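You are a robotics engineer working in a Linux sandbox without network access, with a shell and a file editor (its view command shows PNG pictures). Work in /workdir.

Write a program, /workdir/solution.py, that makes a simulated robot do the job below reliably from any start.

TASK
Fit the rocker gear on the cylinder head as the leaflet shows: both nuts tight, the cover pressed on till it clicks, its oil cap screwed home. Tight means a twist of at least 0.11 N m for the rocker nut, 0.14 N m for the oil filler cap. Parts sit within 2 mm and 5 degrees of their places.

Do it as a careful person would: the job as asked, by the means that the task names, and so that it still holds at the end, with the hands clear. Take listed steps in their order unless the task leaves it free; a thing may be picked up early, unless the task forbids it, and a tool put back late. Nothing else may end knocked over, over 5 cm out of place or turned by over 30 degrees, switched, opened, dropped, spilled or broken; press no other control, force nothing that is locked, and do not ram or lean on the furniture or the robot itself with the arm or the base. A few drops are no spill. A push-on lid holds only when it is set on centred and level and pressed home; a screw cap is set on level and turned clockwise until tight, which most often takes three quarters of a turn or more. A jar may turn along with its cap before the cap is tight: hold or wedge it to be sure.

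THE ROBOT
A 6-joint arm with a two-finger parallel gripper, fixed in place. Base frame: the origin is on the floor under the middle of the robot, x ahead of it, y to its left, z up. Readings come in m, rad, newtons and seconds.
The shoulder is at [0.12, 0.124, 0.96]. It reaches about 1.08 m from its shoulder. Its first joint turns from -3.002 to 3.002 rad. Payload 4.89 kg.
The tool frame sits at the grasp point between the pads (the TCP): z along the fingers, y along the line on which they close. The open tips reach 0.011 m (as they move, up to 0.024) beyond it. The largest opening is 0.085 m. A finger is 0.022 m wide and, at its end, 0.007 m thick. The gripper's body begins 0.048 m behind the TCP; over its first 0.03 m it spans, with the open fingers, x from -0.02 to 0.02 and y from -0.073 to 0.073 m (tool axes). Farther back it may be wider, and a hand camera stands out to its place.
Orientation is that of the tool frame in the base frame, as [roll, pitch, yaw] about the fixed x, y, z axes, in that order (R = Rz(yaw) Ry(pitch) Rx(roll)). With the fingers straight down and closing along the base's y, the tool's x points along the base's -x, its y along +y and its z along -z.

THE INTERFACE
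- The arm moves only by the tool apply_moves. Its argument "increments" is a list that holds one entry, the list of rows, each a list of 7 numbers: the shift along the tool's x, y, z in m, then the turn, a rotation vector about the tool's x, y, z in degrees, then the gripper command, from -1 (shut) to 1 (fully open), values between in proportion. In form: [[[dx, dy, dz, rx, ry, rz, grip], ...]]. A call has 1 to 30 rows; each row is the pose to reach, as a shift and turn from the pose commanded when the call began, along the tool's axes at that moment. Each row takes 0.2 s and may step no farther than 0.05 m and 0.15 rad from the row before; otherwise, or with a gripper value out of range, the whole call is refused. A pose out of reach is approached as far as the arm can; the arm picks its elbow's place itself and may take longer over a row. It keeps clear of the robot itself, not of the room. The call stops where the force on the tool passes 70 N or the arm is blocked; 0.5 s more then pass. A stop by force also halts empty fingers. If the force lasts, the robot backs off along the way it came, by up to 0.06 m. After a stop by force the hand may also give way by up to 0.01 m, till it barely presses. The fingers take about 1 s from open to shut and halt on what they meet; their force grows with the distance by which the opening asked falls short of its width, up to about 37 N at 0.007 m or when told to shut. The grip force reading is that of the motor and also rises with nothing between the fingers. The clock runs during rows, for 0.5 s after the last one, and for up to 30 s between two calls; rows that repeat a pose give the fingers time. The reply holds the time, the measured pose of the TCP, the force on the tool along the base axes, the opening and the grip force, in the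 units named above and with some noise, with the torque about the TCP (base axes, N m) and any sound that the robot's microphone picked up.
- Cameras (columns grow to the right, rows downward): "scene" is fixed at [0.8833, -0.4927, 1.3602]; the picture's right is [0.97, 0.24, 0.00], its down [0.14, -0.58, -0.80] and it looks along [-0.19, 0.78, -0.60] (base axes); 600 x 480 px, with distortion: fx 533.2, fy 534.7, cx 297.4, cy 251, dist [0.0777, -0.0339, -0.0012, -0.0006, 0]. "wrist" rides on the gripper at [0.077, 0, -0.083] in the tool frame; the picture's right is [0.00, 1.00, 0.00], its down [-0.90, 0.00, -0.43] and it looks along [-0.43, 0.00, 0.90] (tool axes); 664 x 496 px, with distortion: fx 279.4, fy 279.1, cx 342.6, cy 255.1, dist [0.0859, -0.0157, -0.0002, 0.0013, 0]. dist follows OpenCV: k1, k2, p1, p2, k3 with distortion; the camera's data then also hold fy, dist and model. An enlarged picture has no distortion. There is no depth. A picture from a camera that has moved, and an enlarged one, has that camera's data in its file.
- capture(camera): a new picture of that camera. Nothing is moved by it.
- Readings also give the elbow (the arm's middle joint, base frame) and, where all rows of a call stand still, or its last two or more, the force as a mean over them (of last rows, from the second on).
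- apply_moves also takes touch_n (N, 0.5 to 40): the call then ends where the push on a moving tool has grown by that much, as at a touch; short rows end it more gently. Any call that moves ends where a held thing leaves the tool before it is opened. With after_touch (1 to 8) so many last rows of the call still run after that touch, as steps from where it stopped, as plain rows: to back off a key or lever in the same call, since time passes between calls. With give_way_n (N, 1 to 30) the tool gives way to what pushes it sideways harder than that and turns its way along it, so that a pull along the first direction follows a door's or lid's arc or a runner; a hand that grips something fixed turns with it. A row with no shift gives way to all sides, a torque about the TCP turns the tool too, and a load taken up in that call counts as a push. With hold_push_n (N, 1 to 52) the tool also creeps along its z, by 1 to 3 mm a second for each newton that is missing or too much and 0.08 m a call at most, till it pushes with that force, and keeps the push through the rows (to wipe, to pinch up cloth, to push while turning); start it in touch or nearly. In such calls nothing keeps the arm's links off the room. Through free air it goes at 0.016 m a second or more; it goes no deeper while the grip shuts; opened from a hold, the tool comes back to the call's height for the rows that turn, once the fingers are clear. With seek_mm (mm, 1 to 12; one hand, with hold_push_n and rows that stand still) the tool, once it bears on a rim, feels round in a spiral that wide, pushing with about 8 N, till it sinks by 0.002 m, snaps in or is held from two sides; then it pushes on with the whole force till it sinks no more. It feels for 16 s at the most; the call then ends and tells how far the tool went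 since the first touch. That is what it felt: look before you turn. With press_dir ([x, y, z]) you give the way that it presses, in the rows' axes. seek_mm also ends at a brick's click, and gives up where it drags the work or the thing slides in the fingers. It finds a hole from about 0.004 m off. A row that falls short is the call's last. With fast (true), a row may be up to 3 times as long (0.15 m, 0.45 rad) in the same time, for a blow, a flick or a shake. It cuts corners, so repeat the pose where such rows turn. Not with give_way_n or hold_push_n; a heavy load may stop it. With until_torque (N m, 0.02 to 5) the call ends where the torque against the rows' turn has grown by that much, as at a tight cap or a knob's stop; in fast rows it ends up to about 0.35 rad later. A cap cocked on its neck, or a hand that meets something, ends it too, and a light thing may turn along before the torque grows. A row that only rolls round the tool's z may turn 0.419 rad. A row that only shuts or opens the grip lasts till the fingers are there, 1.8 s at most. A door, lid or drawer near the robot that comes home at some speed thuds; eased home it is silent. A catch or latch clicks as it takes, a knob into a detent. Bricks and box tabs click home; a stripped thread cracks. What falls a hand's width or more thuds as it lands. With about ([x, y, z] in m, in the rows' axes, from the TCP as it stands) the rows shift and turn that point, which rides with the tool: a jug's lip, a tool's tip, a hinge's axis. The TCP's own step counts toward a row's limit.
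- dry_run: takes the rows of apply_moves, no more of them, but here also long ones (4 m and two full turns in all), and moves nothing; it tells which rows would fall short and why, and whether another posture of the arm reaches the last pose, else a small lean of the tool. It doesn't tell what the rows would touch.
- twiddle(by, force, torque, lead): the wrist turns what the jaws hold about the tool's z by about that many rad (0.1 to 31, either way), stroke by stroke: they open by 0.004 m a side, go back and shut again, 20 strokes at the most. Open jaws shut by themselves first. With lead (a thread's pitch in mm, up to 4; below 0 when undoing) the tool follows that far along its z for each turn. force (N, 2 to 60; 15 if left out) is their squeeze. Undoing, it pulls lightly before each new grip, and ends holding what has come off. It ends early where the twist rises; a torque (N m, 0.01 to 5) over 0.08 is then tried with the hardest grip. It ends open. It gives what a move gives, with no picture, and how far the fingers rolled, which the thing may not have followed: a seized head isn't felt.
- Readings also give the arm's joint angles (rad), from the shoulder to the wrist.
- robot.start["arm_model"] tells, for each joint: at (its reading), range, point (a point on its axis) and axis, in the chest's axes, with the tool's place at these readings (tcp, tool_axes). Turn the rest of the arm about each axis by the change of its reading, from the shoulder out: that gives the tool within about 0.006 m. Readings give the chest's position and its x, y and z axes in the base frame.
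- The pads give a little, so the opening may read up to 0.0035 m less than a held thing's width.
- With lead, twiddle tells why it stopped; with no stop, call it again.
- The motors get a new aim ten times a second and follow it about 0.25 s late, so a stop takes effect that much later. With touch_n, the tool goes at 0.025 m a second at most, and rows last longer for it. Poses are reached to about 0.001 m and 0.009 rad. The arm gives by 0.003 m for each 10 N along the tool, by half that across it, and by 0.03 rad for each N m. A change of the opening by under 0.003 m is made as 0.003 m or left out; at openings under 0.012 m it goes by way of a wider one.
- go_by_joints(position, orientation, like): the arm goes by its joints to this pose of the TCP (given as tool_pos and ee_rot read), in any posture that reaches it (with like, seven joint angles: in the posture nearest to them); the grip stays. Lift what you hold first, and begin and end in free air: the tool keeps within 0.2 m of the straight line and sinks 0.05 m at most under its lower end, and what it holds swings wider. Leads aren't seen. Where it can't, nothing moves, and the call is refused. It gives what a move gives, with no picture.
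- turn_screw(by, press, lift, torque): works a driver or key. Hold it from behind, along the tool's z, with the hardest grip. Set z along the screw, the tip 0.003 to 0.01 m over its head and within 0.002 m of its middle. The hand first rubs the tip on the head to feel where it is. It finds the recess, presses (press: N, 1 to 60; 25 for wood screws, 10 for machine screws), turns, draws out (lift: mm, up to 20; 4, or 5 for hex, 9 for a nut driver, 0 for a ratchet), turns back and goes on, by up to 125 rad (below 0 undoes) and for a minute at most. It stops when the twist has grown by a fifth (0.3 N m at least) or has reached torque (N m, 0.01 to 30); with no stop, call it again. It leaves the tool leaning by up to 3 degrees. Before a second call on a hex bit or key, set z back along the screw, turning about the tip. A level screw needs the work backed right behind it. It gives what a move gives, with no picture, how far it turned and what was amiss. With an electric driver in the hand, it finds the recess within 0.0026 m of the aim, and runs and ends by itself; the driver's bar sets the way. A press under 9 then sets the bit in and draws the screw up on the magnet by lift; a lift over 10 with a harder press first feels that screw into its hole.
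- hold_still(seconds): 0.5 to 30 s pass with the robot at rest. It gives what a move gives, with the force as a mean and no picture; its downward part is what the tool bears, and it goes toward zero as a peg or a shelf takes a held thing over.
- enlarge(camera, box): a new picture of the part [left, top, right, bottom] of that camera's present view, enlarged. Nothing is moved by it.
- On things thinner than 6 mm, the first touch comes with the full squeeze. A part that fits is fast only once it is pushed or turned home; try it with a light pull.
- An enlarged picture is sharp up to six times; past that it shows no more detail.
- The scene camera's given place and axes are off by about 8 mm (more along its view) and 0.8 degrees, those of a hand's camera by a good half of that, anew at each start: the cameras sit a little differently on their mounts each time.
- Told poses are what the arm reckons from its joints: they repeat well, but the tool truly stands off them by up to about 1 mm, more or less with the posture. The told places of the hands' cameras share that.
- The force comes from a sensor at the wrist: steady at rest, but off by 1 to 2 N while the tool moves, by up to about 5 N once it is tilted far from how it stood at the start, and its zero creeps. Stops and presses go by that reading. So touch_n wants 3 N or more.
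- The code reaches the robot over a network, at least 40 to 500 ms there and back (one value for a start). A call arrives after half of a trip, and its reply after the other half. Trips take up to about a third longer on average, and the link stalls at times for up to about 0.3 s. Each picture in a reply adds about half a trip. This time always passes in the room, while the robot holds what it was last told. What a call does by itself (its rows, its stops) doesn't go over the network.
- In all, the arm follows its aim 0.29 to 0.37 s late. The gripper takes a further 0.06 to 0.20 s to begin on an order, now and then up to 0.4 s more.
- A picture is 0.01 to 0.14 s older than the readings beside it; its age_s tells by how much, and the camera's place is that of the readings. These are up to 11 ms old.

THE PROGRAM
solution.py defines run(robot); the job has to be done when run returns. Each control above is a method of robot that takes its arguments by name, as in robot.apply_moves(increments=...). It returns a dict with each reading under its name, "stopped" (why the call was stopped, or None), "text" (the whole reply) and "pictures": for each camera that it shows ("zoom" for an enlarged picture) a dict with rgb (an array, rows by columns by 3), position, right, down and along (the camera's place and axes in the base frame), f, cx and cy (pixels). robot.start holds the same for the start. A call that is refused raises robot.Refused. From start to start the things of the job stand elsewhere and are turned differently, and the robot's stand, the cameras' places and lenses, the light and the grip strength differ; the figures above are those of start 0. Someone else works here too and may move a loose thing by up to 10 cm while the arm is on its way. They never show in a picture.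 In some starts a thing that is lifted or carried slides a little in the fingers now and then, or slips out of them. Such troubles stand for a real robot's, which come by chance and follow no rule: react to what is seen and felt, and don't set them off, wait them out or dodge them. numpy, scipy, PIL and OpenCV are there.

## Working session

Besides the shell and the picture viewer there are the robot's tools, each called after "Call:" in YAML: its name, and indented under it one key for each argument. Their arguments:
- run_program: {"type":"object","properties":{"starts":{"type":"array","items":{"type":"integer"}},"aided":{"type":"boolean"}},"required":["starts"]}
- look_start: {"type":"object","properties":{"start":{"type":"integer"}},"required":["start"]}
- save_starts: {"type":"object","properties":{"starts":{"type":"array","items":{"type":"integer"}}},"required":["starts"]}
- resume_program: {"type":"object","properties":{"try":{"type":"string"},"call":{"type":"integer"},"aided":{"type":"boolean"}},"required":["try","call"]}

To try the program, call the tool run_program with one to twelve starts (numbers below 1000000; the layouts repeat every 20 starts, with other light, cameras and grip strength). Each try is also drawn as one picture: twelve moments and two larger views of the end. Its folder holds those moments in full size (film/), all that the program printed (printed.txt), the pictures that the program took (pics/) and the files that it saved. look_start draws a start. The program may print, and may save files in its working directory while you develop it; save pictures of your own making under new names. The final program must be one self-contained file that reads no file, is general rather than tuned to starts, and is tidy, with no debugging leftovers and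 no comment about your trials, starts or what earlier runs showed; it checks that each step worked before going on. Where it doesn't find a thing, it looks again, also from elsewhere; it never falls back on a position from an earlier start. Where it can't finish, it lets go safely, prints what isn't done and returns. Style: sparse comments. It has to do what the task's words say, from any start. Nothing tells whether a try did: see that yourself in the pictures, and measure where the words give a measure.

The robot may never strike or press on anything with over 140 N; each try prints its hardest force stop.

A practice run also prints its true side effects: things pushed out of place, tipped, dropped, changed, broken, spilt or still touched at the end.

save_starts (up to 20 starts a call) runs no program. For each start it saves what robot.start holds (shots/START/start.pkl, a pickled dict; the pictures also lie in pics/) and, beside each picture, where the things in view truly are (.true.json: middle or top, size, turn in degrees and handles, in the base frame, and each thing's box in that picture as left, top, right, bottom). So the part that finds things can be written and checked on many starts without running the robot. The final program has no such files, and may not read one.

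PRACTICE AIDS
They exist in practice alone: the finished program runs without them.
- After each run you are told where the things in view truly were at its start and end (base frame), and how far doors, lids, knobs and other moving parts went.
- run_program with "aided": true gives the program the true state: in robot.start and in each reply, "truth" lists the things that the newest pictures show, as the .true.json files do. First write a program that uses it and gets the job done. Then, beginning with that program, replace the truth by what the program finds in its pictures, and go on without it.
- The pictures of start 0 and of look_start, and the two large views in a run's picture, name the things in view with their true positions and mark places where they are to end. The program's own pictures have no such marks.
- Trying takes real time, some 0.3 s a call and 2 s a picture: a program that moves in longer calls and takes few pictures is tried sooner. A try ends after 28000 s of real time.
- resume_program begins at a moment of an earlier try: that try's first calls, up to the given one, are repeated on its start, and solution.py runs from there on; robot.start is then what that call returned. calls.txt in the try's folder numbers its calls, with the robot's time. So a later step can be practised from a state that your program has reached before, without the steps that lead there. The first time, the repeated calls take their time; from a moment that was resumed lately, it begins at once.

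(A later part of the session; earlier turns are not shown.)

```bash
cd /workdir; cat src/h_job.py
```

```text
# ---------------------------------------------------------------- handling

def nearest_seat(kind, seat, T):
    """The seat, turned about its axis as near to T as the part's shape allows."""
    yaw = yaw_of(inv(seat) @ T)
    if kind.turns and not kind.pitch:
        yaw -= wrap(yaw, 2 * np.pi / kind.turns)
    return seat @ flat(0, 0, 0, yaw)


class Handler(Finder):
    def approach(self, tool, opening):
        self.arm.jaws(opening)
        self.travel(self.arm.within_reach(tool))

    def pick(self, thing, plan):
        arm, width, name = self.arm, plan.grasp.width, thing.kind.name
        rise = way_up(plan.pick)
        self.approach(moved(plan.pick, rise * 0.04), width + 2 * plan.spare)
        if self.glance(arm.picture(surround(thing.model, thing.T, 0.008)), thing, 2) is None:
            raise Trouble("the %s has moved" % name)
        if arm.close_in(plan.pick, np.zeros(3), rise, (3, 0), touch_n=5) and norm(gap(arm.tool, plan.pick)[:3]) > 0.002:
            raise Trouble("the fingers met something on the way to the " + name)
        arm.jaws(width - 0.008)
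        if not max(width - 0.0045, 0.0007) < arm.opening < width + 0.003:
            arm.jaws(width + 2 * plan.spare)
            raise Trouble("the fingers missed the " + name)
        self.held, self.width, arm.holding = thing, width, True
        off = (inv(arm.tool) @ plan.pick)[:3, 3]
        self.in_hand = moved(inv(plan.grasp.tool), off * (1, 0, 1))
        arm.go(arm.within_reach(moved(arm.aim, UP * 0.04)), step=0.01)

    def let_go(self):
        self.held.T = self.arm.tool @ self.in_hand
        self.held, self.arm.holding = None, False
        self.arm.jaws(max(self.width + 0.008, 0.013))

    def back_off(self):
        arm = self.arm
        arm.go(arm.within_reach(moved(arm.aim, way_up(arm.aim) * 0.045)), step=0.01)

    def sight(self, target=None):
        """Measures how the part sits in the fingers and, with the target in the picture, the head."""
        arm, model = self.arm, self.held.model
        points = surround(model, arm.tool @ self.in_hand, 0.008)
        view = arm.picture(points if target is None else np.r_[points, surround(model, target, 0.006)])
        T, axes = view.tool @ self.in_hand, view.tool[:3, :3]
        found = fit(model, T, [view], spread((0.6, 0.3, 0.3), (0.5, 0.5, 1), axes), reaches=(1.4, 1, 0.7, 0.5, 0.4))
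        pads = apply(view.tool, (0, 0, tip_of(self.width) - 0.004))
        slid = search(model, [pivoted(T, pads, axes[:, 1] * rad(a)) for a in range(-24, 25, 4)], [view],
                      grid(8, 0, 12, 0.7, axes), 0.7)
        slid = best_fit(model, slid, [view], spread((3, 0.3, 3), (0.5, 6, 1), axes))
        if slid.quality > found.quality + 0.08:
            found = slid
        self.in_hand = inv(view.tool) @ found.T
        if target is not None:
            self.head = fit(HEAD, self.head, [view], spread((0.4, 0.4, 0.15), 0.05),
                            self.solids()[3:] + [(model, found.T)], (1, 0.7, 0.5, 0.4)).T

    def set_down(self, goal):
        arm = self.arm
        self.carry(arm.within_reach(moved(goal @ inv(self.in_hand), UP * 0.03)))
        self.sight()
        tool = goal @ inv(self.in_hand)
        if not arm.go(moved(tool, UP * 0.005), step=0.005, touch_n=4):
            arm.go(moved(tool, -UP * 0.004), step=0.001, touch_n=3)
        self.let_go()
        self.back_off()

    def put_aside(self):
        """Sets the held part down on a free place, the way up that it is."""
        arm, thing = self.arm, self.held
        thing.T = arm.tool @ self.in_hand
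        goals = [stood(thing.model, turn(UP * yaw) @ thing.T[:3, :3], spot)
                 for spot in self.free_spots(thing) for yaw in rad(np.arange(0, 360, 30))]
        self.set_down(min(goals, key=lambda T: arm.strain(T @ inv(self.in_hand))))

    def rearrange(self, thing):
        """Moves a part that can't go straight to its seat to a free place: upright if that can be,
        else with its top to the robot, from where the next grip can stand it up."""
        kind = thing.kind
        for rest in kind.rests:
            turned = [turn(UP * yaw) @ rest @ T[:3, :3] for yaw in rad(np.arange(0, 360, 30))
                      for T in spun(np.eye(4), 1 if rest[2, 2] > 0.99 else kind.turns or 12)]
            for height in (0, 0.004, 0.008):
                for spot in self.free_spots(thing):
                    inward = unit((self.arm.base - spot) * (1, 1, 0))
                    goals = [stood(kind.model, R, spot + UP * height) for R in turned
                             if abs(R[2, 2]) > 0.5 or R[:, 2] @ inward > 0.6]
                    plan = self.plan(thing, goals, 0.03)
                    if plan:
                        self.pick(thing, plan)
                        thing.rests = kind.rests if tilt_of(thing.T) > 1 else thing.rests
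                        return self.set_down(plan.goal)
        raise Trouble("there is no way to grip the " + kind.name)

    def fetch(self, thing, step):
        """Brings a part to over its seat."""
        arm, kind = self.arm, thing.kind
        for _ in range(5):
            goals = spun(moved(self.head @ step.seat, UP * step.release), 24 if kind.pitch else kind.turns or 24)
            plan = self.plan(thing, goals, step.entry + 0.02, kind.pitch > 0)
            if plan:
                break
            self.rearrange(thing)
            self.find(thing)
        else:
            raise Trouble("the %s can't be stood upright" % kind.name)
        self.pick(thing, plan)
        goal = plan.goal
        if kind.pitch:
            goal = min(goals, key=lambda T: abs(arm.posture(T @ plan.grasp.tool).roll + 2.3))
        rise = max(self.head[2, 3] + 0.14 - goal[2, 3], step.entry + 0.02)
        self.carry(moved(goal, UP * rise) @ inv(self.in_hand))
        self.sight()


# ---------------------------------------------------------------- the job

class Job(Handler):
    def seat_for(self, step, height):
        return moved(nearest_seat(step.kind, self.head @ step.seat, self.arm.tool @ self.in_hand), UP * height)

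    def tool_for(self, step, height):
        return self.seat_for(step, height) @ inv(self.in_hand)

    def height(self, step):
        return (self.arm.tool @ self.in_hand)[2, 3] - (self.head @ step.seat)[2, 3]

    def lower(self, step, height, force, pace=0.002):
        return self.arm.go(moved(self.arm.aim, UP * (height - self.height(step))), step=pace, touch_n=force)

    def insert(self, step):
        """Enters the held part; where it meets the rim of its hole, tries a little to the side."""
        arm = self.arm
        for aside in ((0, 0), (0, 0), (0.9, 0), (-0.9, 0), (0, 0.9), (0, -0.9), (1.8, 0), (-1.8, 0)):
            arm.go(moved(arm.aim, UP * max(step.entry + 0.006 - self.height(step), 0)),
                   self.tool_for(step, step.entry + 0.008), step=0.005, touch_n=6)
            self.sight(self.seat_for(step, step.entry))
            free = arm.force
            arm.close_in(self.tool_for(step, step.entry + 0.001) @ mm(*aside, 0), self.in_hand[:3, 3], UP, touch_n=4)
            self.lower(step, step.entry - 0.005, 4, 0.001)
            if self.catch_thread(step, free) if step.kind.pitch else self.height(step) < step.entry - 0.003:
                return free
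        raise Trouble("the %s doesn't go in" % step.kind.name)

    def slide_home(self, step, free):
        arm = self.arm
        for _ in range(4):
            self.lower(step, step.release - 0.003, 8)
            if self.height(step) < step.release + 0.002:
                break
            arm.shift((arm.force - free).clip(-6, 6) * (1, 1, 0) * 0.15 * MM + UP * 0.001)

    def catch_thread(self, step, free):
        """Gives the part its first half turn. Returns whether it then holds against a light pull."""
        arm = self.arm
        start, axis = arm.aim, (arm.tool @ self.in_hand)[:3, 3]
        arm.follow([moved(pivoted(start, axis, -UP * a), -UP * (1 + step.kind.pitch * a / (2 * np.pi)) * MM)
                    for a in np.arange(0, 3.2, 0.14)])
        rest = moved(arm.tool, -UP * 0.0002)
        arm.go(moved(rest, UP * 0.002), step=0.001, rest=3)
        if arm.force[2] - free[2] < -2:
            arm.go(rest)
            return True
        arm.go(moved(start, UP * 0.008) @ inv(start) @ arm.aim, moved(start, UP * 0.008))
        return False

    def tighten(self, thing, step):
        """Screws the part down, with the hand square on its axis, till it is tight."""
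        arm, kind, seat = self.arm, step.kind, self.head @ step.seat
        part = flat(*seat[:2, 3], thing.T[2, 3], yaw_of(thing.T))
        grasp = min((g for g in kind.grasps if g.square and not g.cost),
                    key=lambda g: norm(gap(arm.tool, part @ g.tool)[3:]))
        if norm(gap(arm.tool, part @ grasp.tool)[:3]) > 0.01:
            self.approach(moved(part @ grasp.tool, UP * 0.04), grasp.width + 0.008)
        arm.go(part @ grasp.tool, step=0.005, touch_n=5)
        for _ in range(6):
            turns = (thing.T[2, 3] - seat[2, 3] + 0.003) / MM / kind.pitch
            if turns < 0.2:
                break
            reply = arm.call("twiddle", by=float(min(2 * np.pi * turns, 31)), force=20, torque=kind.torque, lead=kind.pitch)
            thing.T = arm.tool @ inv(grasp.tool)
            if "rose to the torque" in reply["text"]:
                return
        raise Trouble("the %s doesn't come tight" % kind.name)

    def press(self, free):
        """Pushes the held part down till it clicks."""
        arm = self.arm
        for _ in range(16):
            clicked = "snap" in arm.heard or "click" in arm.heard
            if arm.force[2] - free[2] > (30 if clicked else 52):
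                break
            arm.shift(-UP * 0.002)
        arm.go(moved(arm.tool, UP * 0.0003))
        if "snap" not in arm.heard and "click" not in arm.heard:
            raise Trouble("the %s doesn't click" % self.held.kind.name)

    def hang_gasket(self, step):
        """Lowers the gasket over the rim, its far side first, till the inner finger meets the rim."""
        arm = self.arm
        arm.go(self.tool_for(step, 0.06), step=0.01, touch_n=6)
        self.sight(self.seat_for(step, step.entry))
        tool = self.tool_for(step, step.entry + 0.0005)
        far = unit(((tool @ self.in_hand)[:3, 3] - tool[:3, 3]) * (1, 1, 0))
        tool = pivoted(tool, apply(tool, (0, 0, tip_of(self.width))), np.cross(UP, far) * rad(5))
        if arm.go(moved(tool, UP * 0.014), step=0.01, touch_n=6):
            raise Trouble("the gasket met something")
        arm.close_in(moved(tool, UP * 0.008), self.in_hand[:3, 3], UP, touch_n=4)
        arm.go(moved(tool, -UP * 0.002), step=0.001, touch_n=3)

    def nudge_gasket(self, thing):
        """Where the gasket hangs on the rim, pushes it in from the side on which it overhangs the deck."""
        arm, solids, half = self.arm, self.solids(thing), HEAD.solids[1].most[:2]
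        ring = apply(inv(self.head) @ thing.T, GASKET.skin())
        outward = max(np.r_[np.eye(2), -np.eye(2)], key=lambda n: (ring[:, :2] @ n).max() - half @ np.abs(n))
        over = np.maximum(ring[:, :2] @ outward - half @ np.abs(outward), 1e-9)
        spot = np.average(ring[:, :2], 0, over ** 3) * (1 - np.abs(outward)) + outward * (half + 0.011)
        tips = apply(self.head, np.r_[spot, 0.054])
        outward = self.head[:3, :2] @ outward
        tools = [pose(tips + UP * tip_of(0), np.c_[x, np.cross(-UP, x), -UP]) for x in (outward, -outward)]
        start = min((moved(T, outward * (over.max() + 0.005)) for T in tools), key=arm.strain)
        if np.isinf(arm.strain(start)) or self.room_to_grip(start, 0, 0, solids) < 0.001:
            raise Trouble("the gasket's edge can't be reached")
        self.approach(moved(start, UP * 0.04), 0)
        if arm.go(start, step=0.005, touch_n=5):
            raise Trouble("the fingers met something beside the gasket")
        arm.shift(-outward * (over.max() + 0.0065), step=0.001, touch_n=4)
        arm.shift(outward * 0.005, step=0.005)

    def place(self, step):
        self.arm.heard = ""
        if step.kind is CORK_GASKET:
            self.hang_gasket(step)
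        elif step.kind is ROCKER_COVER:
            self.press(self.insert(step))
        elif step.kind.pitch:
            self.insert(step)
        else:
            self.slide_home(step, self.insert(step))
        self.let_go()

    def within(self, T, step, height):
        """Whether a pose is on the step's seat, or up to height over it."""
        off = gap(nearest_seat(step.kind, self.head @ step.seat, T), T)
        return norm(off[:2]) < 0.0015 and -0.0015 < off[2] < height and norm(off[3:]) < rad(4)

    def seated(self, thing, step):
        """Whether the part is seen in its place. Its pose is left as it was seen."""
        kind, others = thing.kind, self.solids(thing)[2:]
        seat = thing.T = nearest_seat(kind, self.head @ step.seat, thing.T)
        poses = spun(seat, 72)[:12] if kind is ROCKER_NUT else [seat]
        views = [self.arm.picture(surround(thing.model, seat, 0.012))]
        for needed in (0.6, 0.55, 0.5):
            found = search(thing.model, poses, views, grid(0, 0, 10, 0.7) + UP * 0.008, 0.8, others, 2)
            found = best_fit(thing.model, found, views, spread((0.7, 0.7, 4), 3), others)
            if found.quality > needed and self.within(found.T, step, 0.0015):
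                thing.T = found.T
                return True
            if len(views) < 3:
                views.append(self.look(thing, views))
        thing.T = found.T
        return False

    def recover(self):
        """Gets the hand clear and empty after a trouble."""
        arm, thing = self.arm, self.held
        if thing and not arm.holding:
            self.let_go()
            thing.rests = thing.kind.rests
            while clearance(apply(moved(thing.T, -UP * 0.003), thing.model.skin()), self.solids(thing)) > -0.0015:
                thing.T = moved(thing.T, -UP * 0.002)
        self.back_off()
        if self.held:
            self.put_aside()

    def attempt(self, thing, step):
        """Does what is left to do of a step. Returns whether it is done."""
        kind = step.kind
        self.find(thing)
        if not (kind.pitch or kind is ROCKER_COVER) and self.within(thing.T, step, 0.0015):
            return True
        off = gap(nearest_seat(kind, self.head @ step.seat, thing.T), thing.T)
        if kind is CORK_GASKET and norm(off[:2]) < 0.014 and off[2] < 0.025 and norm(off[3:]) < rad(20):
            self.nudge_gasket(thing)
        elif not (kind.pitch and self.within(thing.T, step, step.entry - 0.001)):
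            self.fetch(thing, step)
            self.place(step)
        if kind.pitch:
            self.tighten(thing, step)
        self.back_off()
        return self.seated(thing, step)

    def disturbed(self, thing):
        """Looks the head over. Returns whether a fitted part has left its place, and so is to do again."""
        view = self.remembered(self.head[:3, 3])
        if thing.middle[2] > self.head[2, 3] + 0.055:
            return False
        for other in self.things:
            if other.step:
                T = self.glance(view, other, 1)
                if (T is None or not self.within(T, other.step, 0.003)) and not self.seated(other, other.step):
                    print("the %s has left its place" % other.kind.name)
                    other.step = None
                    return True
        return False

    def left(self):
        return [step for step in STEPS if not any(thing.step is step for thing in self.things)]

    def do(self, step):
        thing = min((t for t in self.things if t.kind is step.kind and not t.step),
                    key=lambda t: t.lost + norm(t.middle - self.head[:3, 3]))
        self.references, shaken = [], False
        for _ in range(8):
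            try:
                if shaken:
                    self.recover()
                shaken = False
                if self.disturbed(thing):
                    return
                if self.attempt(thing, step):
                    thing.step = step
                    return
            except (Trouble, self.arm.robot.Refused) as trouble:
                print("%s; trying again" % trouble)
                shaken = True
        raise Stuck("the %s can't be brought to its place" % step.kind.name)

    def work(self):
        self.survey()
        for _ in range(len(STEPS) + 6):
            self.do(self.left()[0])
            if not self.left():
                return
        raise Stuck("parts keep leaving their places")

    def retire(self):
        arm = self.arm
        if self.held:
            self.recover()
        if self.head is not None:
            arm.go(arm.within_reach(moved(arm.aim, UP * max(self.head[2, 3] + 0.3 - arm.aim[2, 3], 0))))


def run(robot):
    job = Job(robot)
    try:
        job.work()
    except Exception as trouble:
        print("Stopped: %s. Not fitted: %s." % (trouble, ", ".join(step.kind.name for step in job.left())))
    try:
        job.retire()
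    except (Trouble, robot.Refused) as trouble:
        print("The hand couldn't be cleared: %s." % trouble)
```

```bash
cd /workdir; cat dev/hooks.py dev/t_drop.py dev/t_board.py dev/off.py dev/build.sh dev/ov.sh
```

```text
# ================================================================ dev hooks
import pickle, time, os, resource
np.set_printoptions(suppress=True, precision=2, linewidth=170)
DEV = dict(n=0, truth=None, t0=time.time(), depth=0, fits=[], job=None)
TRUTH_NAMES = {"pushrod guide plate": GUIDE_PLATE, "pushrod": PUSHROD, "rocker arm": ROCKER_ARM, "rocker pivot ball": PIVOT_BALL,
               "cork cover gasket": CORK_GASKET, "rocker nut": ROCKER_NUT, "rocker cover": ROCKER_COVER, "oil filler cap": OIL_CAP}
MODEL_NAMES = {id(v): k for k, v in list(globals().items()) if isinstance(v, Model)}


def say(*a):
    job = DEV["job"]
    print("[%d %.0fs]" % (DEV.get("calls", 0), job.arm.reply["time"] if job else 0), *a, flush=True, file=DEV.get("out"))


def pm(T):
    return "(%.2f %.2f %.2f | %.1f %.1f %.1f)" % (*(T[:3, 3] * 1e3), *np.degrees(turn_of(T[:3, :3])))


def dg(A, B):
    return gap(A, B) * ([1e3] * 3 + [57.3] * 3)


class TimeCap(Stuck):
    pass


class Spy:
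    def __init__(self, robot):
        self._r = robot
        self.start, self.Refused = robot.start, robot.Refused

    def __getattr__(self, name):
        f = getattr(self._r, name)

        def call(**kw):
            r = DEV["meddle"](name, f, kw) if DEV.get("meddle") else f(**kw)
            DEV["calls"] = DEV.get("calls", 0) + 1
            if r.get("time", 0) > DEV.get("cap", 2300):
                DEV["cap"] = 1e9
                raise TimeCap("time cap")
            if r.get("truth"):
                DEV["truth"] = r["truth"]
            text = r["text"]
            tail = text[text.find("]]", text.find("chest axes")) + 2:].strip().replace("\n", " | ") if "chest axes" in text else ""
            opts = {k: v for k, v in kw.items() if k != "increments"}
            if name not in ("capture", "enlarge") and (set(opts) - {"touch_n"} or r["stopped"] or tail or abs(r["force"][2]) > 2.5 and DEV.get("loud")):
                say("  .", name, opts, "F", np.array(r["force"]), "Mz %.3f" % r["moment"][2], "o %.1f g %.0f" % (r["opening"] * 1e3, r["grip_force"]),
                    tail.replace("the force on the tool changed by as much as was asked; the commanded pose now lies on the row's line, as far along as the tool got", "TOUCH"))
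            return r
        return call


def overlay(tag, view, items):
    img = np.ascontiguousarray(view.rgb[..., ::-1])
    img = (255 * (img / 255.0) ** 0.7).astype(np.uint8)
    for k, (model, T, others) in enumerate(items):
        _, px, _ = view.outline(model, T, others, max(model.step, 7 / view.scale(apply(T, model.middle))))
        for u, v in px:
            cv2.circle(img, (int(u * 16), int(v * 16)), 12, ((0, 255, 0), (255, 0, 255), (255, 255, 0))[k % 3], -1, cv2.LINE_AA, 4)
    DEV["n"] += 1
    cv2.putText(img, "%d %s" % (DEV.get("calls", 0), tag), (5, 20), 0, 0.6, (0, 0, 255), 2)
    cv2.imwrite("ov%05d_%s.jpg" % (DEV.get("calls", 0) * 10 + DEV["n"] % 10, tag.split()[0]), img)


def watch(cls, name, after):
    plain = getattr(cls, name)

    def wrapped(self, *a, **k):
        first = len(DEV["fits"])
        t = time.process_time()
        DEV["depth"] += 1
        try:
            out = plain(self, *a, **k)
            DEV["cpu"] = time.process_time() - t
            after(self, out, DEV["fits"][first:], *a, **k)
        finally:
            DEV["depth"] -= 1
            del DEV["fits"][first:]
        return out
    setattr(cls, name, wrapped)


_fit = fit


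def fit(model, T, views, W=FREE, others=(), *a, **k):
    out = _fit(model, T, views, W, others, *a, **k)
    if DEV["depth"]:
        DEV["fits"].append((model, T, list(views), others, out))
    return out


def true_of(kind, point):
    things = DEV["truth"] or []
    things = things["things"] if isinstance(things, dict) else things
    c = [t for t in things if TRUTH_NAMES.get(t["name"]) is kind]
    if not c:
        return ""
    t = min(c, key=lambda t: norm(np.array(t["centre"]) - point))
    return "true-est %s yaw %s tilt %s" % (((np.array(t["centre"]) - point) * 1e3).round(1), t["yaw"], t["tilt"])


def qs(fits):
    return " ".join("%.2f" % x[4].quality for x in fits if x)


_credit = Job.credit


def credit(self, thing, found, views):
    c = _credit(self, thing, found, views)
    DEV.setdefault("credits", []).append((c, found, len(views)))
    return c


Job.credit = credit


def packed(v):
    return dict(rgb=np.asarray(v.rgb, np.uint8), told=v.told, f=v.f, c=v.c, dist=v.dist, tool=v.tool, framed=v.framed, opening=getattr(v, "opening", 85))


def snapshot(job):
    return dict(board=job.board, head=job.head, mount=job.arm.mount, held=job.things.index(job.held) if job.held else None,
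                things=[dict(kind=t.kind.name, T=t.T, lost=t.lost, step=None if t.step is None else [s is t.step for s in STEPS].index(True),
                             all_rests=t.rests is t.kind.rests) for t in job.things])


def truths(kind):
    things = DEV["truth"] or []
    things = things["things"] if isinstance(things, dict) else things
    return [t for t in things if TRUTH_NAMES.get(t["name"]) is kind]


def dump(tag, **what):
    if not DEV.get("offline"):
        pickle.dump(what, open("d%04d_%s.pkl" % (DEV.get("calls", 0), tag), "wb"))


_picture, _locate, _by_change = Arm.picture, Job.locate, Job.by_change


def picture(self, *a, **k):
    view = _picture(self, *a, **k)
    view.opening = round(self.opening / MM)
    DEV["pics"] = DEV.get("pics", [])[-3:] + [packed(view)]
    return view


def locate(self, thing, guesses=(), needed=SURE):
    DEV["pics"], DEV["credits"], state = [], [], snapshot(self)
    out = _locate(self, thing, guesses, needed)
    if DEV.get("dropped") is thing or len(DEV["pics"]) > 2 or DEV.get("dump_all"):
        dump("loc", state=state, index=self.things.index(thing), guesses=guesses, needed=needed, views=DEV["pics"], truth=truths(thing.kind), out=out, T=thing.T)
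    return out


def by_change(self, thing, before, had):
    state = snapshot(self)
    out = _by_change(self, thing, before, had)
    dump("chg", state=state, index=self.things.index(thing), had=had, views=[packed(before), DEV["pics"][-1]] if DEV.get("pics") else [], truth=truths(thing.kind))
    return out


Arm.picture, Job.locate, Job.by_change = picture, locate, by_change


def after_locate(self, out, fits, thing, *a, **k):
    credits = DEV.pop("credits", [])
    most = max(c[2] for c in credits)
    credits = sorted((c for c in credits if c[2] == most), key=lambda c: -c[0])
    f = credits[0][1]
    model, _, views, others, _ = fits[-1]
    say("locate", thing.kind.name, out, "q %.2f/%.2f" % (f.quality, f.weakest), "credits", " ".join("%.2f@%.0f" % (c, np.degrees(tilt_of(g.T))) for c, g, _ in credits[:4]),
        "views", most, "at", (apply(inv(self.board) @ f.T, model.middle) * 1e3).round(1),
        "yaw %.1f tilt %.1f" % (np.degrees(yaw_of(f.T)), np.degrees(tilt_of(f.T))), true_of(thing.kind, apply(f.T, model.middle)), "cpu %.1f" % DEV["cpu"])
    for v in views:
        overlay("loc " + thing.kind.name + " %.2f" % f.quality, v, [(model, f.T, others)])


def after_sight(self, out, fits, *a, **k):
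    model, T, views, others, f = fits[0]
    now = views[0].tool @ self.in_hand
    slid = norm(gap(now, f.T)) > 1e-6
    d = gap(T, now)
    d = np.r_[d[:3] @ views[0].tool[:3, :3] * 1e3, d[3:] @ views[0].tool[:3, :3] * 57.3]
    say("sight", "SLID" if slid else "", MODEL_NAMES[id(model)], "q [%s] n %d" % (qs(fits), f.points), "moved(tool)", d,
        "head %s" % dg(fits[-1][1], self.head)[[0, 1, 2, 5]] if fits[-1][0] is HEAD else "", true_of(self.held.kind, apply(now, model.middle)), "cpu %.1f" % DEV["cpu"])
    overlay("sight", views[0], [(model, now, ())] + ([(HEAD, self.head, fits[-1][3])] if fits[-1][0] is HEAD else []))


def after_seated(self, out, fits, thing, step):
    model, _, views, others, f = [f for f in fits if f and f[4].T is thing.T][-1]
    say("SEATED" if out else "NOT SEATED", thing.kind.name, "views", len(views), "q %.2f/%.2f n %d" % (f.quality, f.weakest, f.points),
        "off", dg(nearest_seat(thing.kind, self.head @ step.seat, f.T), f.T), true_of(thing.kind, apply(f.T, model.middle)))
    for v in views:
        overlay("seat", v, [(model, f.T, others)])


def after_glance(self, out, fits, view, thing, reach):
    f = fits[-1][4]
    if out is None or thing.step and not self.within(out, thing.step, 0.003):
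        say("NOT SHOWN" if out is None else "LOOKS OFF", "%s %.2f/%d" % (thing.kind.name, f.quality, f.points), dg(thing.T, f.T), true_of(thing.kind, thing.middle))
        overlay("notshown", view, [(thing.model, f.T, ())])


def after_found(tag):
    def after(self, out, fits, thing, *a):
        out = sorted(out, key=lambda f: -f[0])
        if self.head is not None and thing in self.things or out and out[0][0] > 0.85:
            say(tag, thing.kind.name, " ".join("%.2f" % a for a, _ in out[:6]), out and pm(inv(self.board) @ out[0][1][0]),
                out and true_of(thing.kind, apply(out[0][1][0], thing.model.middle)), "cpu %.1f" % DEV["cpu"])
    return after


def after_pick(self, out, fits, thing, plan):
    say("picked o %.2f g %.0f" % (self.arm.opening * 1e3, self.arm.reply["grip_force"]), "in hand", pm(self.in_hand))


def after_plan(self, out, fits, thing, *a, **k):
    if out is None:
        return say("plan: none; cpu %.1f" % DEV["cpu"])
    lean = lambda T: np.degrees(angle(T[:3, 2], -UP))
    put = out.goal @ out.grasp.tool
    say("plan", pm(out.grasp.tool), "w %.1f spare %.0f" % (out.grasp.width * 1e3, out.spare * 1e3), "lean %.0f/%.0f" % (lean(out.pick), lean(put)),
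        "roll %.2f/%.2f stretch %.3f" % (self.arm.posture(out.pick).roll, self.arm.posture(put).roll, self.arm.posture(out.pick).stretch), "cpu %.1f" % DEV["cpu"])


def after_calibrate(self, out, fits, *a, **k):
    say("calibrated", out, pm(self.arm.mount), "head", pm(self.head), "q", " ".join("%.2f" % max(f[4].quality for f in fits if f[2][0] is v) for v in {id(f[2][0]): f[2][0] for f in fits}.values()), "cpu %.1f" % DEV["cpu"])


watch(Arm, "close_in", lambda self, out, fits, T, p, *a, **k: say("close_in", out, "off", (apply(self.tool, p) - apply(T, p)) * 1e3))
watch(Job, "locate", after_locate)
watch(Job, "sight", after_sight)
watch(Job, "plan", after_plan)
watch(Job, "seated", after_seated)
watch(Job, "glance", after_glance)
watch(Job, "by_colour", after_found("by_colour"))
watch(Job, "by_change", after_found("by_change"))
watch(Job, "nudge_gasket", lambda self, out, fits, thing: say("NUDGED"))
watch(Job, "pick", after_pick)
watch(Job, "seek", lambda self, out, fits, thing: say("SEEK", thing.kind.name, out))
watch(Job, "catch_thread", lambda self, out, fits, step, free: say("catch_thread", out, "height %.2f" % (self.height(step) * 1e3)))
watch(Job, "tighten", lambda self, out, fits, thing, step: say("tight at height %.2f" % ((thing.T - self.head @ step.seat)[2, 3] * 1e3)))
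watch(Job, "fit_board", lambda self, out, fits, *a: say("board", pm(self.board), qs(fits)))
watch(Job, "find_head", lambda self, out, fits, *a: say("head", self.head is not None and pm(self.head)))
_print = print


def print(*a, **k):
    if "file" not in k:
        say("PRINT", *a)
    _print(*a, **k)


watch(Job, "calibrate", after_calibrate)
watch(Job, "lower", lambda self, out, fits, step, h, *a, **k: say("lower to %.1f -> %.2f" % (h * 1e3, self.height(step) * 1e3), out,
                                                            "xy off", (inv(self.head @ step.seat) @ self.arm.tool @ self.in_hand)[:2, 3] * 1e3))


ALL_KINDS = {k.name: k for k in TRUTH_NAMES.values()}


def checkpoint(job, name, **extra):
    arm = job.arm
    state = dict(snapshot(job), extra=extra, calls=DEV.get("calls", 0),
                 job={k: v for k, v in vars(job).items() if k in ("in_hand", "width")},
                 arm={k: getattr(arm, k) for k in ("grip", "holding", "mount", "aim", "bias")},
                 start={k: v for k, v in DEV["start"].items() if k != "truth"})
    pickle.dump(state, open("cp_%s.pkl" % name, "wb"))
    say("CHECKPOINT", name, "MB", resource.getrusage(resource.RUSAGE_SELF).ru_maxrss >> 10)


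def fill(job, state):
    job.board, job.head, job.things = state["board"], state["head"], []
    for d in state["things"]:
        t = Thing(ALL_KINDS[d["kind"]], d["T"])
        t.lost = d["lost"]
        if d.get("fitted"):
            t.step = min((s for s in STEPS if s.kind is t.kind), key=lambda s: norm((job.head @ s.seat - t.T)[:3, 3]))
        if d.get("step") is not None:
            t.step = STEPS[d["step"]]
        if d.get("all_rests"):
            t.rests = t.kind.rests
        job.things.append(t)
    job.held = None if state["held"] is None else job.things[state["held"]]


def restore(robot, path):
    state = pickle.load(open(path, "rb"))
    DEV["out"] = open("log.txt", "w")
    now, spy = robot.start, Spy(robot)
    spy.start = DEV["start"] = state["start"]
    job = DEV["job"] = Job(spy)
    job.arm.read(now)
    vars(job.arm).update(state["arm"])
    vars(job).update(state["job"])
    fill(job, state)
    DEV["calls"] = state["calls"]
    return job, state["extra"]


def begin(robot):
    DEV["out"] = open("log.txt", "w")
    DEV["start"] = robot.start
    job = DEV["job"] = Job(Spy(robot))
    return job



_do = Job.do


def do(self, step):
    k = [s is step for s in STEPS].index(True)
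    checkpoint(self, k, k=k)
    say("=====", k, step.kind.name)
    DEV["loud"] = bool(step.kind.pitch) or step.kind is ROCKER_COVER
    try:
        _do(self, step)
    except (Trouble, Stuck):
        raise
    except Exception:
        import traceback
        say("CRASH", traceback.format_exc())
        raise


Job.do = do
_survey = Job.survey


def survey(self):
    try:
        _survey(self)
    except Exception:
        import traceback
        say("CRASH", traceback.format_exc())
        raise


Job.survey = survey
_Job, _run = Job, run
RESUME = None


def run(robot):
    global Job, STEPS_ALL
    if RESUME:
        job, extra = restore(robot, RESUME)
        for step in STEPS[extra["k"]:extra["k"] + RESUME_STEPS]:
            job.do(step)
        return job.retire()
    job = begin(robot)
    Job = lambda robot: job
    try:
        _run(robot)
    except BaseException:
        import traceback
        say("CRASH", traceback.format_exc())
        raise
    finally:
        Job = _Job
    say("END real %.0f cpu %.0f" % (time.time() - DEV["t0"], time.process_time()), "MB", resource.getrusage(resource.RUSAGE_SELF).ru_maxrss >> 10)


# ================================================================ dev: deliberate drops
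import random
RNG = random.Random(int(time.time() * 1e6) % 1000003)
_carry, _do2, _pick, _insert, _hang = Job.carry, Job.do, Job.pick, Job.insert, Job.hang_gasket
DROP_WHERE = ["lift", "carry"]
DROPS_PER_STEP, STEP_CAP, DROP_KINDS = 1, 520, list(ALL_KINDS.values())


def meddle(name, f, kw):
    job = DEV["job"]
    if name != "apply_moves" or DEV.get("drop_in") is None or not job.arm.holding:
        return f(**kw)
    rows = kw["increments"][0]
    k = DEV["drop_in"]
    if k >= len(rows):
        DEV["drop_in"] -= len(rows)
        return f(**kw)
    DEV["drop_in"] = None
    DEV["drops"].pop(0)
    rows = [r[:6] + [r[6] if i < k else min(r[6] + 0.3, 1.0)] for i, r in enumerate(rows[:k + 3])]
    S = pose(rows[max(k - 1, 0)][:3], turn(rad(rows[max(k - 1, 0)][3:6])))
    T = inv(job.board) @ job.arm.aim @ S @ job.in_hand
    r = dict(f(increments=[rows]))
    r["stopped"] = r["stopped"] or "the held thing left the tool"
    DEV["dropped"] = job.held
    say("DROP", job.held.kind.name, "at", (apply(T, job.held.model.middle) * 1e3).round(), "height %.0f" % (lowest(job.held.model, T) * 1e3), "step", DEV["where"],
        "from head %.0f" % (norm((inv(job.head) @ job.board @ T)[:2, 3]) * 1e3))
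    return r


def armed(where, rows):
    if DEV.get("drops") and DEV["drops"][0] == where:
        DEV["drop_in"], DEV["where"] = rows, where


def pick(self, thing, plan):
    armed("lift", RNG.choice([1, 2, 3, 4]))
    try:
        _pick(self, thing, plan)
    finally:
        DEV["drop_in"] = None


def carry(self, goal):
    far = norm((goal - self.arm.aim)[:2, 3])
    if norm((goal @ self.in_hand - self.head)[:2, 3]) < 0.06:
        armed("carry", int(RNG.random() * max(far - 0.12, 0.02) / CARRY_STEP))
        armed("near", int(max(far - RNG.uniform(0.02, 0.1), 0) / CARRY_STEP) + 3)
    try:
        _carry(self, goal)
    finally:
        DEV["drop_in"] = None


def over(plain):
    def wrapped(self, step):
        armed("over", RNG.choice([0, 0, 2, 4]))
        armed("near", 0)
        try:
            return plain(self, step)
        finally:
            DEV["drop_in"] = None
    return wrapped


def do2(self, step):
    DEV["drops"] = [RNG.choice(DROP_WHERE) for _ in range(DROPS_PER_STEP)] if step.kind in DROP_KINDS else []
    DEV["meddle"], t0 = meddle, self.arm.reply["time"]
    DEV["cap"] = min(t0 + STEP_CAP + 200 * (step.kind is ROCKER_NUT), RUN_CAP)
    _do2(self, step)
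    say("RESULT ok", step.kind.name, "%.0f s" % (self.arm.reply["time"] - t0))


Job.carry, Job.do, Job.pick, Job.insert, Job.hang_gasket = carry, do2, pick, over(_insert), over(_hang)
RUN_CAP = 3200


# ================================================================ dev: drops on the board only, nothing is fitted
def work(self):
    self.survey()
    first = [1, 5, 9, 2, 6]
    rest = [0, 3, 7, 10, 11]
    RNG.shuffle(first), RNG.shuffle(rest)
    used = []
    for k in first + rest:
        step, t0 = STEPS[k], self.arm.reply["time"]
        if t0 > 1700:
            break
        thing = min((t for t in self.things if t.kind is step.kind and t not in used), key=lambda t: t.lost + norm(t.middle - self.head[:3, 3]))
        used.append(thing)
        checkpoint(self, k, k=k)
        say("=====", k, step.kind.name)
        DEV.update(drops=[RNG.choice(DROP_WHERE), "carry"], meddle=meddle, cap=t0 + 480, dropped=None)
        self.references, shaken, result = [], False, "failed"
        try:
            self.remembered(self.head[:3, 3])
            for _ in range(6):
                try:
                    if shaken:
                        self.recover()
                    shaken = False
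                    self.find(thing)
                    self.fetch(thing, step)
                    result = "ok"
                    break
                except Trouble as trouble:
                    print("%s; trying again" % trouble)
                    shaken = True
        except Stuck as e:
            result = "failed: %s" % e
        DEV.update(cap=1e9, drops=[])
        say("RESULT", result, step.kind.name, "%.0f s" % (self.arm.reply["time"] - t0))
        try:
            if self.held or shaken:
                self.recover()
        except Trouble as trouble:
            print("%s; at the end" % trouble)
            self.recover()


Job.work = work
"""Offline helpers: loads the library (src + hooks) and pictures of a run."""
import glob, json, os
_src = "".join(open(f).read() for f in sorted(glob.glob("/workdir/src/[a-z]_*.py"))) + open("/workdir/dev/hooks.py").read()
open("/tmp/lib.py", "w").write(_src)
exec(compile(_src, "/tmp/lib.py", "exec"))
import sys
sys.path.insert(0, "/workdir/dev")
from mont import mont


def load(path, mount=None):
    d = json.load(open(path.rsplit(".", 1)[0] + ".json"))
    d["rgb"] = np.ascontiguousarray(cv2.imread(path.rsplit(".", 1)[0] + ".png")[..., ::-1])
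    return View(d, mount)


def drawn(view, items, gamma=0.7):
    img = (255 * (view.rgb[..., ::-1] / 255.0) ** gamma).astype(np.uint8).copy()
    for k, (model, T, *others) in enumerate(items):
        _, px, _ = view.outline(model, T, others[0] if others else (), max(model.step, 5 / view.scale(apply(T, model.middle))))
        for u, v in px:
            cv2.circle(img, (int(u * 16), int(v * 16)), 12, ((0, 255, 0), (255, 0, 255), (255, 255, 0))[k % 3], -1, cv2.LINE_AA, 4)
    return img


def truth_things(s):
    return json.load(open(f'/workdir/shots/{s % 20}/pics/000_scene.true.json'))['things']


def truth_board(s):
    for t in truth_things(s):
        if t['name'] == 'pushrod guide plate':
            c = t['centre']
            return flat(c[0], c[1], 0.742, rad(t['yaw'])) @ inv(mm(-165, -105, 10))


def unpickled(d, mount=None):
    T = d['told']
    v = View(dict(rgb=d['rgb'], position=T[:3, 3], right=T[:3, 0], down=T[:3, 1], along=T[:3, 2], f=d['f'][0], fy=d['f'][1], cx=d['c'][0], cy=d['c'][1], dist=d['dist']), mount)
    v.tool, v.framed = d['tool'], d.get('framed')
    v.hand = [(hand_model(d.get('opening', 85)), v.tool)]
    return v


DEV["offline"] = True
overlay = lambda *a: None
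print = _print


def offline_job(path):
    state = pickle.load(open(path, "rb"))
    robot = type("R", (), dict(start=state["start"], Refused=Exception))()
    here = os.getcwd()
    os.chdir("/tmp")
    job, _ = restore(robot, os.path.join(here, path))
    os.chdir(here)
    DEV["out"] = None
    return job
from pics import picfile


def canned(job, run, call, opening=15):
    view = load(picfile(run, call))
    view.told = moved(view.told, -job.arm.bias)
    view.tool = view.told @ inv(CAMERA)
    view.hand = [(hand_model(opening), view.tool)]
    view.correct(job.arm.mount)
    return view


def crop(view, items, point, half, size=420, gamma=0.7):
    u, v = view.project(point[None])[0]
    h = half * view.scale(point)
    k = size / (2 * h)
    img = cv2.warpAffine((255 * (view.rgb[..., ::-1] / 255.0) ** gamma).astype(np.uint8), np.array([[k, 0, -k * (u - h)], [0, k, -k * (v - h)]]), (size, size), flags=cv2.INTER_CUBIC)
    for n, (model, T, *others) in enumerate(items):
        _, px, _ = view.outline(model, T, others[0] if others else (), max(model.step * 0.5, 9 / k / view.scale(point)))
        for a, b in (px - (u - h, v - h)) * k:
            cv2.circle(img, (int(a * 16), int(b * 16)), 14, ((0, 255, 0), (255, 0, 255), (255, 255, 0))[n % 3], -1, cv2.LINE_AA, 4)
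    return img
#!/bin/bash
# usage: dev/build.sh [extra dev files...]
cd /workdir; cat src/[a-z]_*.py "$@" > solution.py; python3 -m py_compile solution.py && wc -l solution.py
#!/bin/bash
# usage: dev/ov.sh cols scale run:call[:tag] ...   -> /tmp/a.jpg
cols=$1; scale=$2; shift 2; files=()
for a in "$@"; do IFS=: read r c t <<< "$a"; files+=($(ls /workdir/runs/*$r/ov$(printf %04d $c)?_${t}*.jpg)); done
python3 /workdir/dev/mont.py /tmp/a.jpg $cols $scale "${files[@]}"
```

```bash
cd /workdir; grep -n -i -B6 -A3 "missed the gasket" runs/015_start75/log.txt | cut -c1-260 | head -80
```

```text
196-[280 816s]   . apply_moves {'touch_n': 5} F [ 0.3 -0.3  1.4] Mz 0.000 o 25.2 g 0 stopped in row 7: TOUCH
197-[280 818s] close_in True off [  1.7    2.67 -11.57]
198-[280 818s] PRINT the fingers met something on the way to the gasket; trying again
199-[288 833s] locate gasket True q 0.85/0.81 credits 0.83@0 0.83@0 0.27@2 0.22@0 views 2 at [-225.6   45.1   11.8] yaw -134.4 tilt 0.0 true-est [ 0.1 -0.  -0.2] yaw -135.0 tilt 0 cpu 2.0
200-[288 833s] plan (0.00 -44.10 25.24 | 0.0 180.0 0.0) w 9.0 spare 8 lean 0/0 roll 1.18/0.85 stretch 0.623 cpu 2.4
201-[293 849s] close_in False off [ 0.95 -0.18  0.01]
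202:[295 852s] PRINT the fingers missed the gasket; trying again
203-[303 867s] locate gasket True q 0.86/0.84 credits 0.85@0 0.85@0 0.28@2 0.22@0 views 2 at [-225.7   44.9   12.1] yaw -134.4 tilt 0.0 true-est [ 0.3 -0.2 -0.5] yaw -135.0 tilt 0 cpu 2.0
204-[303 867s] plan (0.00 -44.10 25.24 | 0.0 180.0 0.0) w 9.0 spare 8 lean 0/0 roll 1.18/0.85 stretch 0.623 cpu 2.2
205-[308 882s] close_in False off [ 0.7   0.35 -0.85]
206:[310 886s] PRINT the fingers missed the gasket; trying again
207-[318 901s] locate gasket True q 0.85/0.81 credits 0.83@0 0.83@0 0.27@2 0.22@0 views 2 at [-225.7   45.9   11.9] yaw -133.9 tilt 0.0 true-est [ 0.6  0.5 -0.3] yaw -135.0 tilt 0 cpu 2.0
208-[318 901s] plan (0.00 -44.10 25.24 | 0.0 180.0 0.0) w 9.0 spare 8 lean 0/0 roll 1.18/0.85 stretch 0.624 cpu 2.3
209-[323 916s] close_in False off [0.24 0.99 0.  ]
210:[325 920s] PRINT the fingers missed the gasket; trying again
211-[333 934s] locate gasket True q 0.86/0.84 credits 0.85@0 0.85@0 0.26@2 0.23@1 views 2 at [-225.8   45.9   11.8] yaw -133.9 tilt 0.0 true-est [ 0.5  0.4 -0.2] yaw -134.0 tilt 0 cpu 1.8
212-[333 934s] plan (0.00 -44.10 25.24 | 0.0 180.0 0.0) w 9.0 spare 8 lean 0/0 roll 1.17/0.85 stretch 0.624 cpu 2.1
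213-[338 950s] close_in False off [0.36 0.03 0.15]
214:[340 953s] PRINT the fingers missed the gasket; trying again
215-[348 968s] locate gasket True q 0.85/0.80 credits 0.83@0 0.83@0 0.25@0 0.21@2 views 2 at [-226.    44.3   11.9] yaw -133.7 tilt 0.0 true-est [ 0.5  0.2 -0.3] yaw -134.0 tilt 0 cpu 1.7
216-[348 968s] plan (0.00 -44.10 25.24 | 0.0 180.0 0.0) w 9.0 spare 8 lean 0/0 roll 1.17/0.85 stretch 0.622 cpu 2.2
217-[353 983s] close_in False off [-0.15  0.73 -0.62]
```

```bash
cd /workdir; sed -n 186,198p runs/015_start75/log.txt | cut -c1-260; echo; grep -h -A4 "locate gasket" runs/014_start{49,50,51}/log.txt | cut -c1-220 | head -30; grep -n "gasket\|GASKET" /tmp/src_014/b_parts.py; grep -n -A30 "def plan" /tmp/src_014/e_bench.py; grep -n -A22 "def pick" /tmp/src_014/*.py
```

```text
[259 776s] close_in False off [-0.15 -0.11  0.72]
[261 780s] picked o 14.00 g 24 in hand (0.68 0.00 27.90 | -97.5 97.5 -45.5)
[261 780s] DROP pivot ball at [  61. -120.   44.] height 36 step carry from head 149
[262 780s]   . apply_moves {} F [-0.9  0.8  0.4] Mz 0.020 o 20.0 g 0 
[262 782s] PRINT the part left the fingers; trying again
[268 791s] RESULT failed: time cap pivot ball 479 s
[268 791s] CHECKPOINT 9 MB 294
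[268 791s] ===== 9 gasket
[276 805s] locate gasket True q 0.79/0.74 credits 0.77@0 0.77@0 0.29@0 0.29@0 views 2 at [-225.7   45.4   11.9] yaw -134.5 tilt 0.0 true-est [-0.1  0.2 -0.3] yaw -135.0 tilt 0 cpu 2.0
[276 805s] plan (0.00 -44.10 25.24 | 0.0 180.0 0.0) w 9.0 spare 8 lean 0/0 roll 1.19/0.85 stretch 0.623 cpu 2.3
[280 816s]   . apply_moves {'touch_n': 5} F [ 0.3 -0.3  1.4] Mz 0.000 o 25.2 g 0 stopped in row 7: TOUCH
[280 818s] close_in True off [  1.7    2.67 -11.57]
[280 818s] PRINT the fingers met something on the way to the gasket; trying again

[283 922s] locate gasket True q 0.87/0.85 credits 0.86@0 0.41@1 pts 1045 at [-225.4   45.2   11.4] yaw -44.9 tilt 0.0 true-est [-0.5  0.7 -0.8] yaw -45.0 tilt 0 cpu 1.4
[283 922s] plan (0.00 44.10 24.24 | 0.0 180.0 0.0) w 9.0 spare 8 lean 0/0 roll 1.15/0.84 stretch 0.746 cpu 2.5
[288 934s] close_in False off [ 0.12  0.52 -0.2 ]
[290 939s] picked o 8.80 g 36 in hand (-0.14 -44.10 24.14 | 0.0 180.0 0.0) shows ['cap 0.66/169', 'gasket 0.89/526']
[292 945s] sight  GASKET q [0.86 0.86 0.86 0.86 0.74] n 348 moved(tool) [ 0.21 -0.38 -0.05  0.09 -0.   -0.09]  true-est [-0.4  0.4 -0.2] yaw -48.0 tilt 0 cpu 0.3
--
[329 972s] locate gasket True q 0.84/0.79 credits 0.82@0 -0.15@9 pts 1065 at [-225.7   45.    11.4] yaw -45.0 tilt 0.0 true-est [-0.2 -0.6 -0.7] yaw -45.0 tilt 0 cpu 2.5
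[329 972s] plan (0.00 -44.10 24.24 | 0.0 180.0 0.0) w 9.0 spare 8 lean 0/0 roll 1.30/1.08 stretch 0.741 cpu 3.8
[334 985s] close_in False off [0.46 0.12 0.08]
[336 989s] picked o 8.70 g 36 in hand (0.17 44.10 24.32 | 0.0 180.0 0.0) shows ['gasket 0.88/533']
[338 996s] sight  GASKET q [0.89 0.89 0.89 0.89 0.89] n 373 moved(tool) [ 0.17 -0.16  0.14 -0.02  0.04 -0.06]  true-est [ 0.1  0.3 -0.3] yaw -50.0 tilt 1 cpu 0.3
--
[275 991s] locate gasket True q 0.90/0.88 credits 0.89@0 0.07@6 pts 1028 at [-225.6   44.6   11.5] yaw -45.1 tilt 0.0 true-est [ 0.3 -0.6 -0. ] yaw -45.0 tilt 0 cpu 2.3
[275 991s] plan (0.00 -44.10 24.24 | 0.0 180.0 0.0) w 9.0 spare 8 lean 0/0 roll 1.30/0.99 stretch 0.741 cpu 4.2
[280 1009s] close_in False off [-0.29  0.06 -0.57]
[282 1014s] picked o 8.80 g 35 in hand (-0.25 44.10 23.68 | 0.0 180.0 0.0) shows ['gasket 0.91/496']
[284 1021s] sight  GASKET q [0.89 0.89 0.62 0.45 0.42] n 361 moved(tool) [ 0.03  0.06 -0.01 -0.24  0.22  0.01]  true-est [-0.1  0.3  0.5] yaw -45.0 tilt 0 cpu 0.3
64:GASKET = Model(Solid(oblong(111.3, 97.3, 14), 0, 3, "tb", holes=[Solid(oblong(93.2, 79.2, 5), 0, 3, "tb")]), step=2)
162:CORK_GASKET = Kind(
163:    "gasket", GASKET, "brown", 2, [],
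180:         Step(CORK_GASKET, mm(0, 0, 60), 11 * MM, 13 * MM),
183:ON_STANDS = [(GUIDE_PLATE, mm(-165, -105, 10)), (CORK_GASKET, mm(-225, 45, 10)),
104:    def plan(self, thing, goals, lift, square=False):
105-        """The best grasp that suits the part both where it lies and at one of the goals."""
106-        arm, kind = self.arm, thing.kind
107-        solids = self.solids(thing)
108-
109-        def strain(tools, outermost, floor, rise):
110-            raised = tools.copy()
111-            raised[..., 2, 3] += rise
112-            above = (tools[..., None, 2, :] * outermost).sum(-1).min(-1) > min(floor, self.board[2, 3]) + 0.0008
113-            return np.where(above, np.maximum(arm.strain(tools), arm.strain(raised)), np.inf)
114-
115-        picks = thing.T @ kind.holds
116-        first = kind.costs + strain(picks, kind.outermost, lowest(thing.model, thing.T), 0.04)
117-        if square:
118-            first[[not g.square for g in kind.grasps]] = np.inf
119-        usable = np.flatnonzero(np.isfinite(first))
120-        costs = first[usable, None] + strain(np.array(goals)[None] @ kind.tools[usable, None],
121-                                             kind.outermost[usable, None], np.inf, lift)
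122-        at_pick, at_goal, best, least = {}, {}, None, np.inf
123-        for index in np.argsort(costs, axis=None):
124-            row, column = divmod(index, len(goals))
125-            if costs[row, column] >= least or len(at_pick) + len(at_goal) > (60 if best else 400):
126-                break
127-            grasp, pick = kind.grasps[usable[row]], picks[usable[row]]
128-            if row not in at_pick:
129-                at_pick[row] = max((min(self.room_to_grip(pick, grasp.width, spare, solids), 0.7 * spare), spare)
130-                                   for spare in (0.008, 0.004))
131-            room, spare = at_pick[row]
132-            if room < 0.0008:
133-                continue
134-            put = goals[column] @ grasp.tool
/tmp/src_014/h_job.py:14:    def pick(self, thing, plan):
/tmp/src_014/h_job.py-15-        arm, width, name = self.arm, plan.grasp.width, thing.kind.name
/tmp/src_014/h_job.py-16-        rise = way_up(plan.pick)
/tmp/src_014/h_job.py-17-        self.travel(arm.within_reach(moved(plan.pick, rise * 0.04)))
/tmp/src_014/h_job.py-18-        arm.jaws(width + 2 * plan.spare)
/tmp/src_014/h_job.py-19-        if not self.shows(arm.picture(surround(thing.model, thing.T, 0.008)), thing, 2):
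/tmp/src_014/h_job.py-20-            raise Trouble("the %s has moved" % name)
/tmp/src_014/h_job.py-21-        if arm.close_in(plan.pick, np.zeros(3), rise, (3, 0), touch_n=5) and norm(gap(arm.tool, plan.pick)[:3]) > 0.002:
/tmp/src_014/h_job.py-22-            raise Trouble("the fingers met something on the way to the " + name)
/tmp/src_014/h_job.py-23-        arm.jaws(width - 0.008)
/tmp/src_014/h_job.py-24-        if not max(width - 0.0045, 0.0007) < arm.opening < width + 0.003:
/tmp/src_014/h_job.py-25-            arm.jaws(width + 2 * plan.spare)
/tmp/src_014/h_job.py-26-            raise Trouble("the fingers missed the " + name)
/tmp/src_014/h_job.py-27-        self.held, self.width, arm.holding = thing, width, True
/tmp/src_014/h_job.py-28-        off = (inv(arm.tool) @ plan.pick)[:3, 3]
/tmp/src_014/h_job.py-29-        self.in_hand = moved(inv(plan.grasp.tool), off * (1, 0, 1))
/tmp/src_014/h_job.py-30-        arm.go(arm.within_reach(moved(arm.aim, UP * 0.04)), step=0.01)
/tmp/src_014/h_job.py-31-
/tmp/src_014/h_job.py-32-    def let_go(self):
/tmp/src_014/h_job.py-33-        self.held.T = self.arm.tool @ self.in_hand
/tmp/src_014/h_job.py-34-        self.held, self.arm.holding = None, False
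/tmp/src_014/h_job.py-35-        self.arm.jaws(max(self.width + 0.008, 0.013))
/tmp/src_014/h_job.py-36-
```

```bash
cd /workdir; sed -n 275,300p runs/015_start75/calls.txt | cut -c1-400; ls runs/015_start75 | head -30
```

```text
275 805.1 s apply_moves
276 805.3 s enlarge
277 811.3 s apply_moves
278 816.4 s apply_moves
279 816.5 s enlarge
280 818.5 s apply_moves
281 820.3 s apply_moves
282 823.3 s apply_moves
283 825.6 s apply_moves
284 825.7 s enlarge
285 828.2 s apply_moves
286 828.3 s enlarge
287 833.2 s apply_moves
288 833.3 s enlarge
289 839.5 s apply_moves
290 844.7 s apply_moves
291 844.8 s enlarge
292 847.6 s apply_moves
293 848.8 s apply_moves
294 850.7 s apply_moves
295 852.4 s apply_moves
296 854.3 s apply_moves
297 857.1 s apply_moves
298 859.2 s apply_moves
299 859.3 s enlarge
300 861.9 s apply_moves
calls.txt
cp_1.pkl
cp_2.pkl
cp_5.pkl
cp_6.pkl
cp_9.pkl
d0051_loc.pkl
d0054_chg.pkl
d0056_chg.pkl
d0060_loc.pkl
d0082_loc.pkl
d0084_chg.pkl
d0086_chg.pkl
d0090_loc.pkl
d0137_loc.pkl
d0139_chg.pkl
d0141_chg.pkl
d0147_loc.pkl
d0153_loc.pkl
d0157_loc.pkl
d0174_loc.pkl
d0188_loc.pkl
d0208_loc.pkl
d0230_loc.pkl
d0232_chg.pkl
d0234_chg.pkl
d0240_loc.pkl
d0246_loc.pkl
d0252_loc.pkl
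d0385_loc.pkl
```

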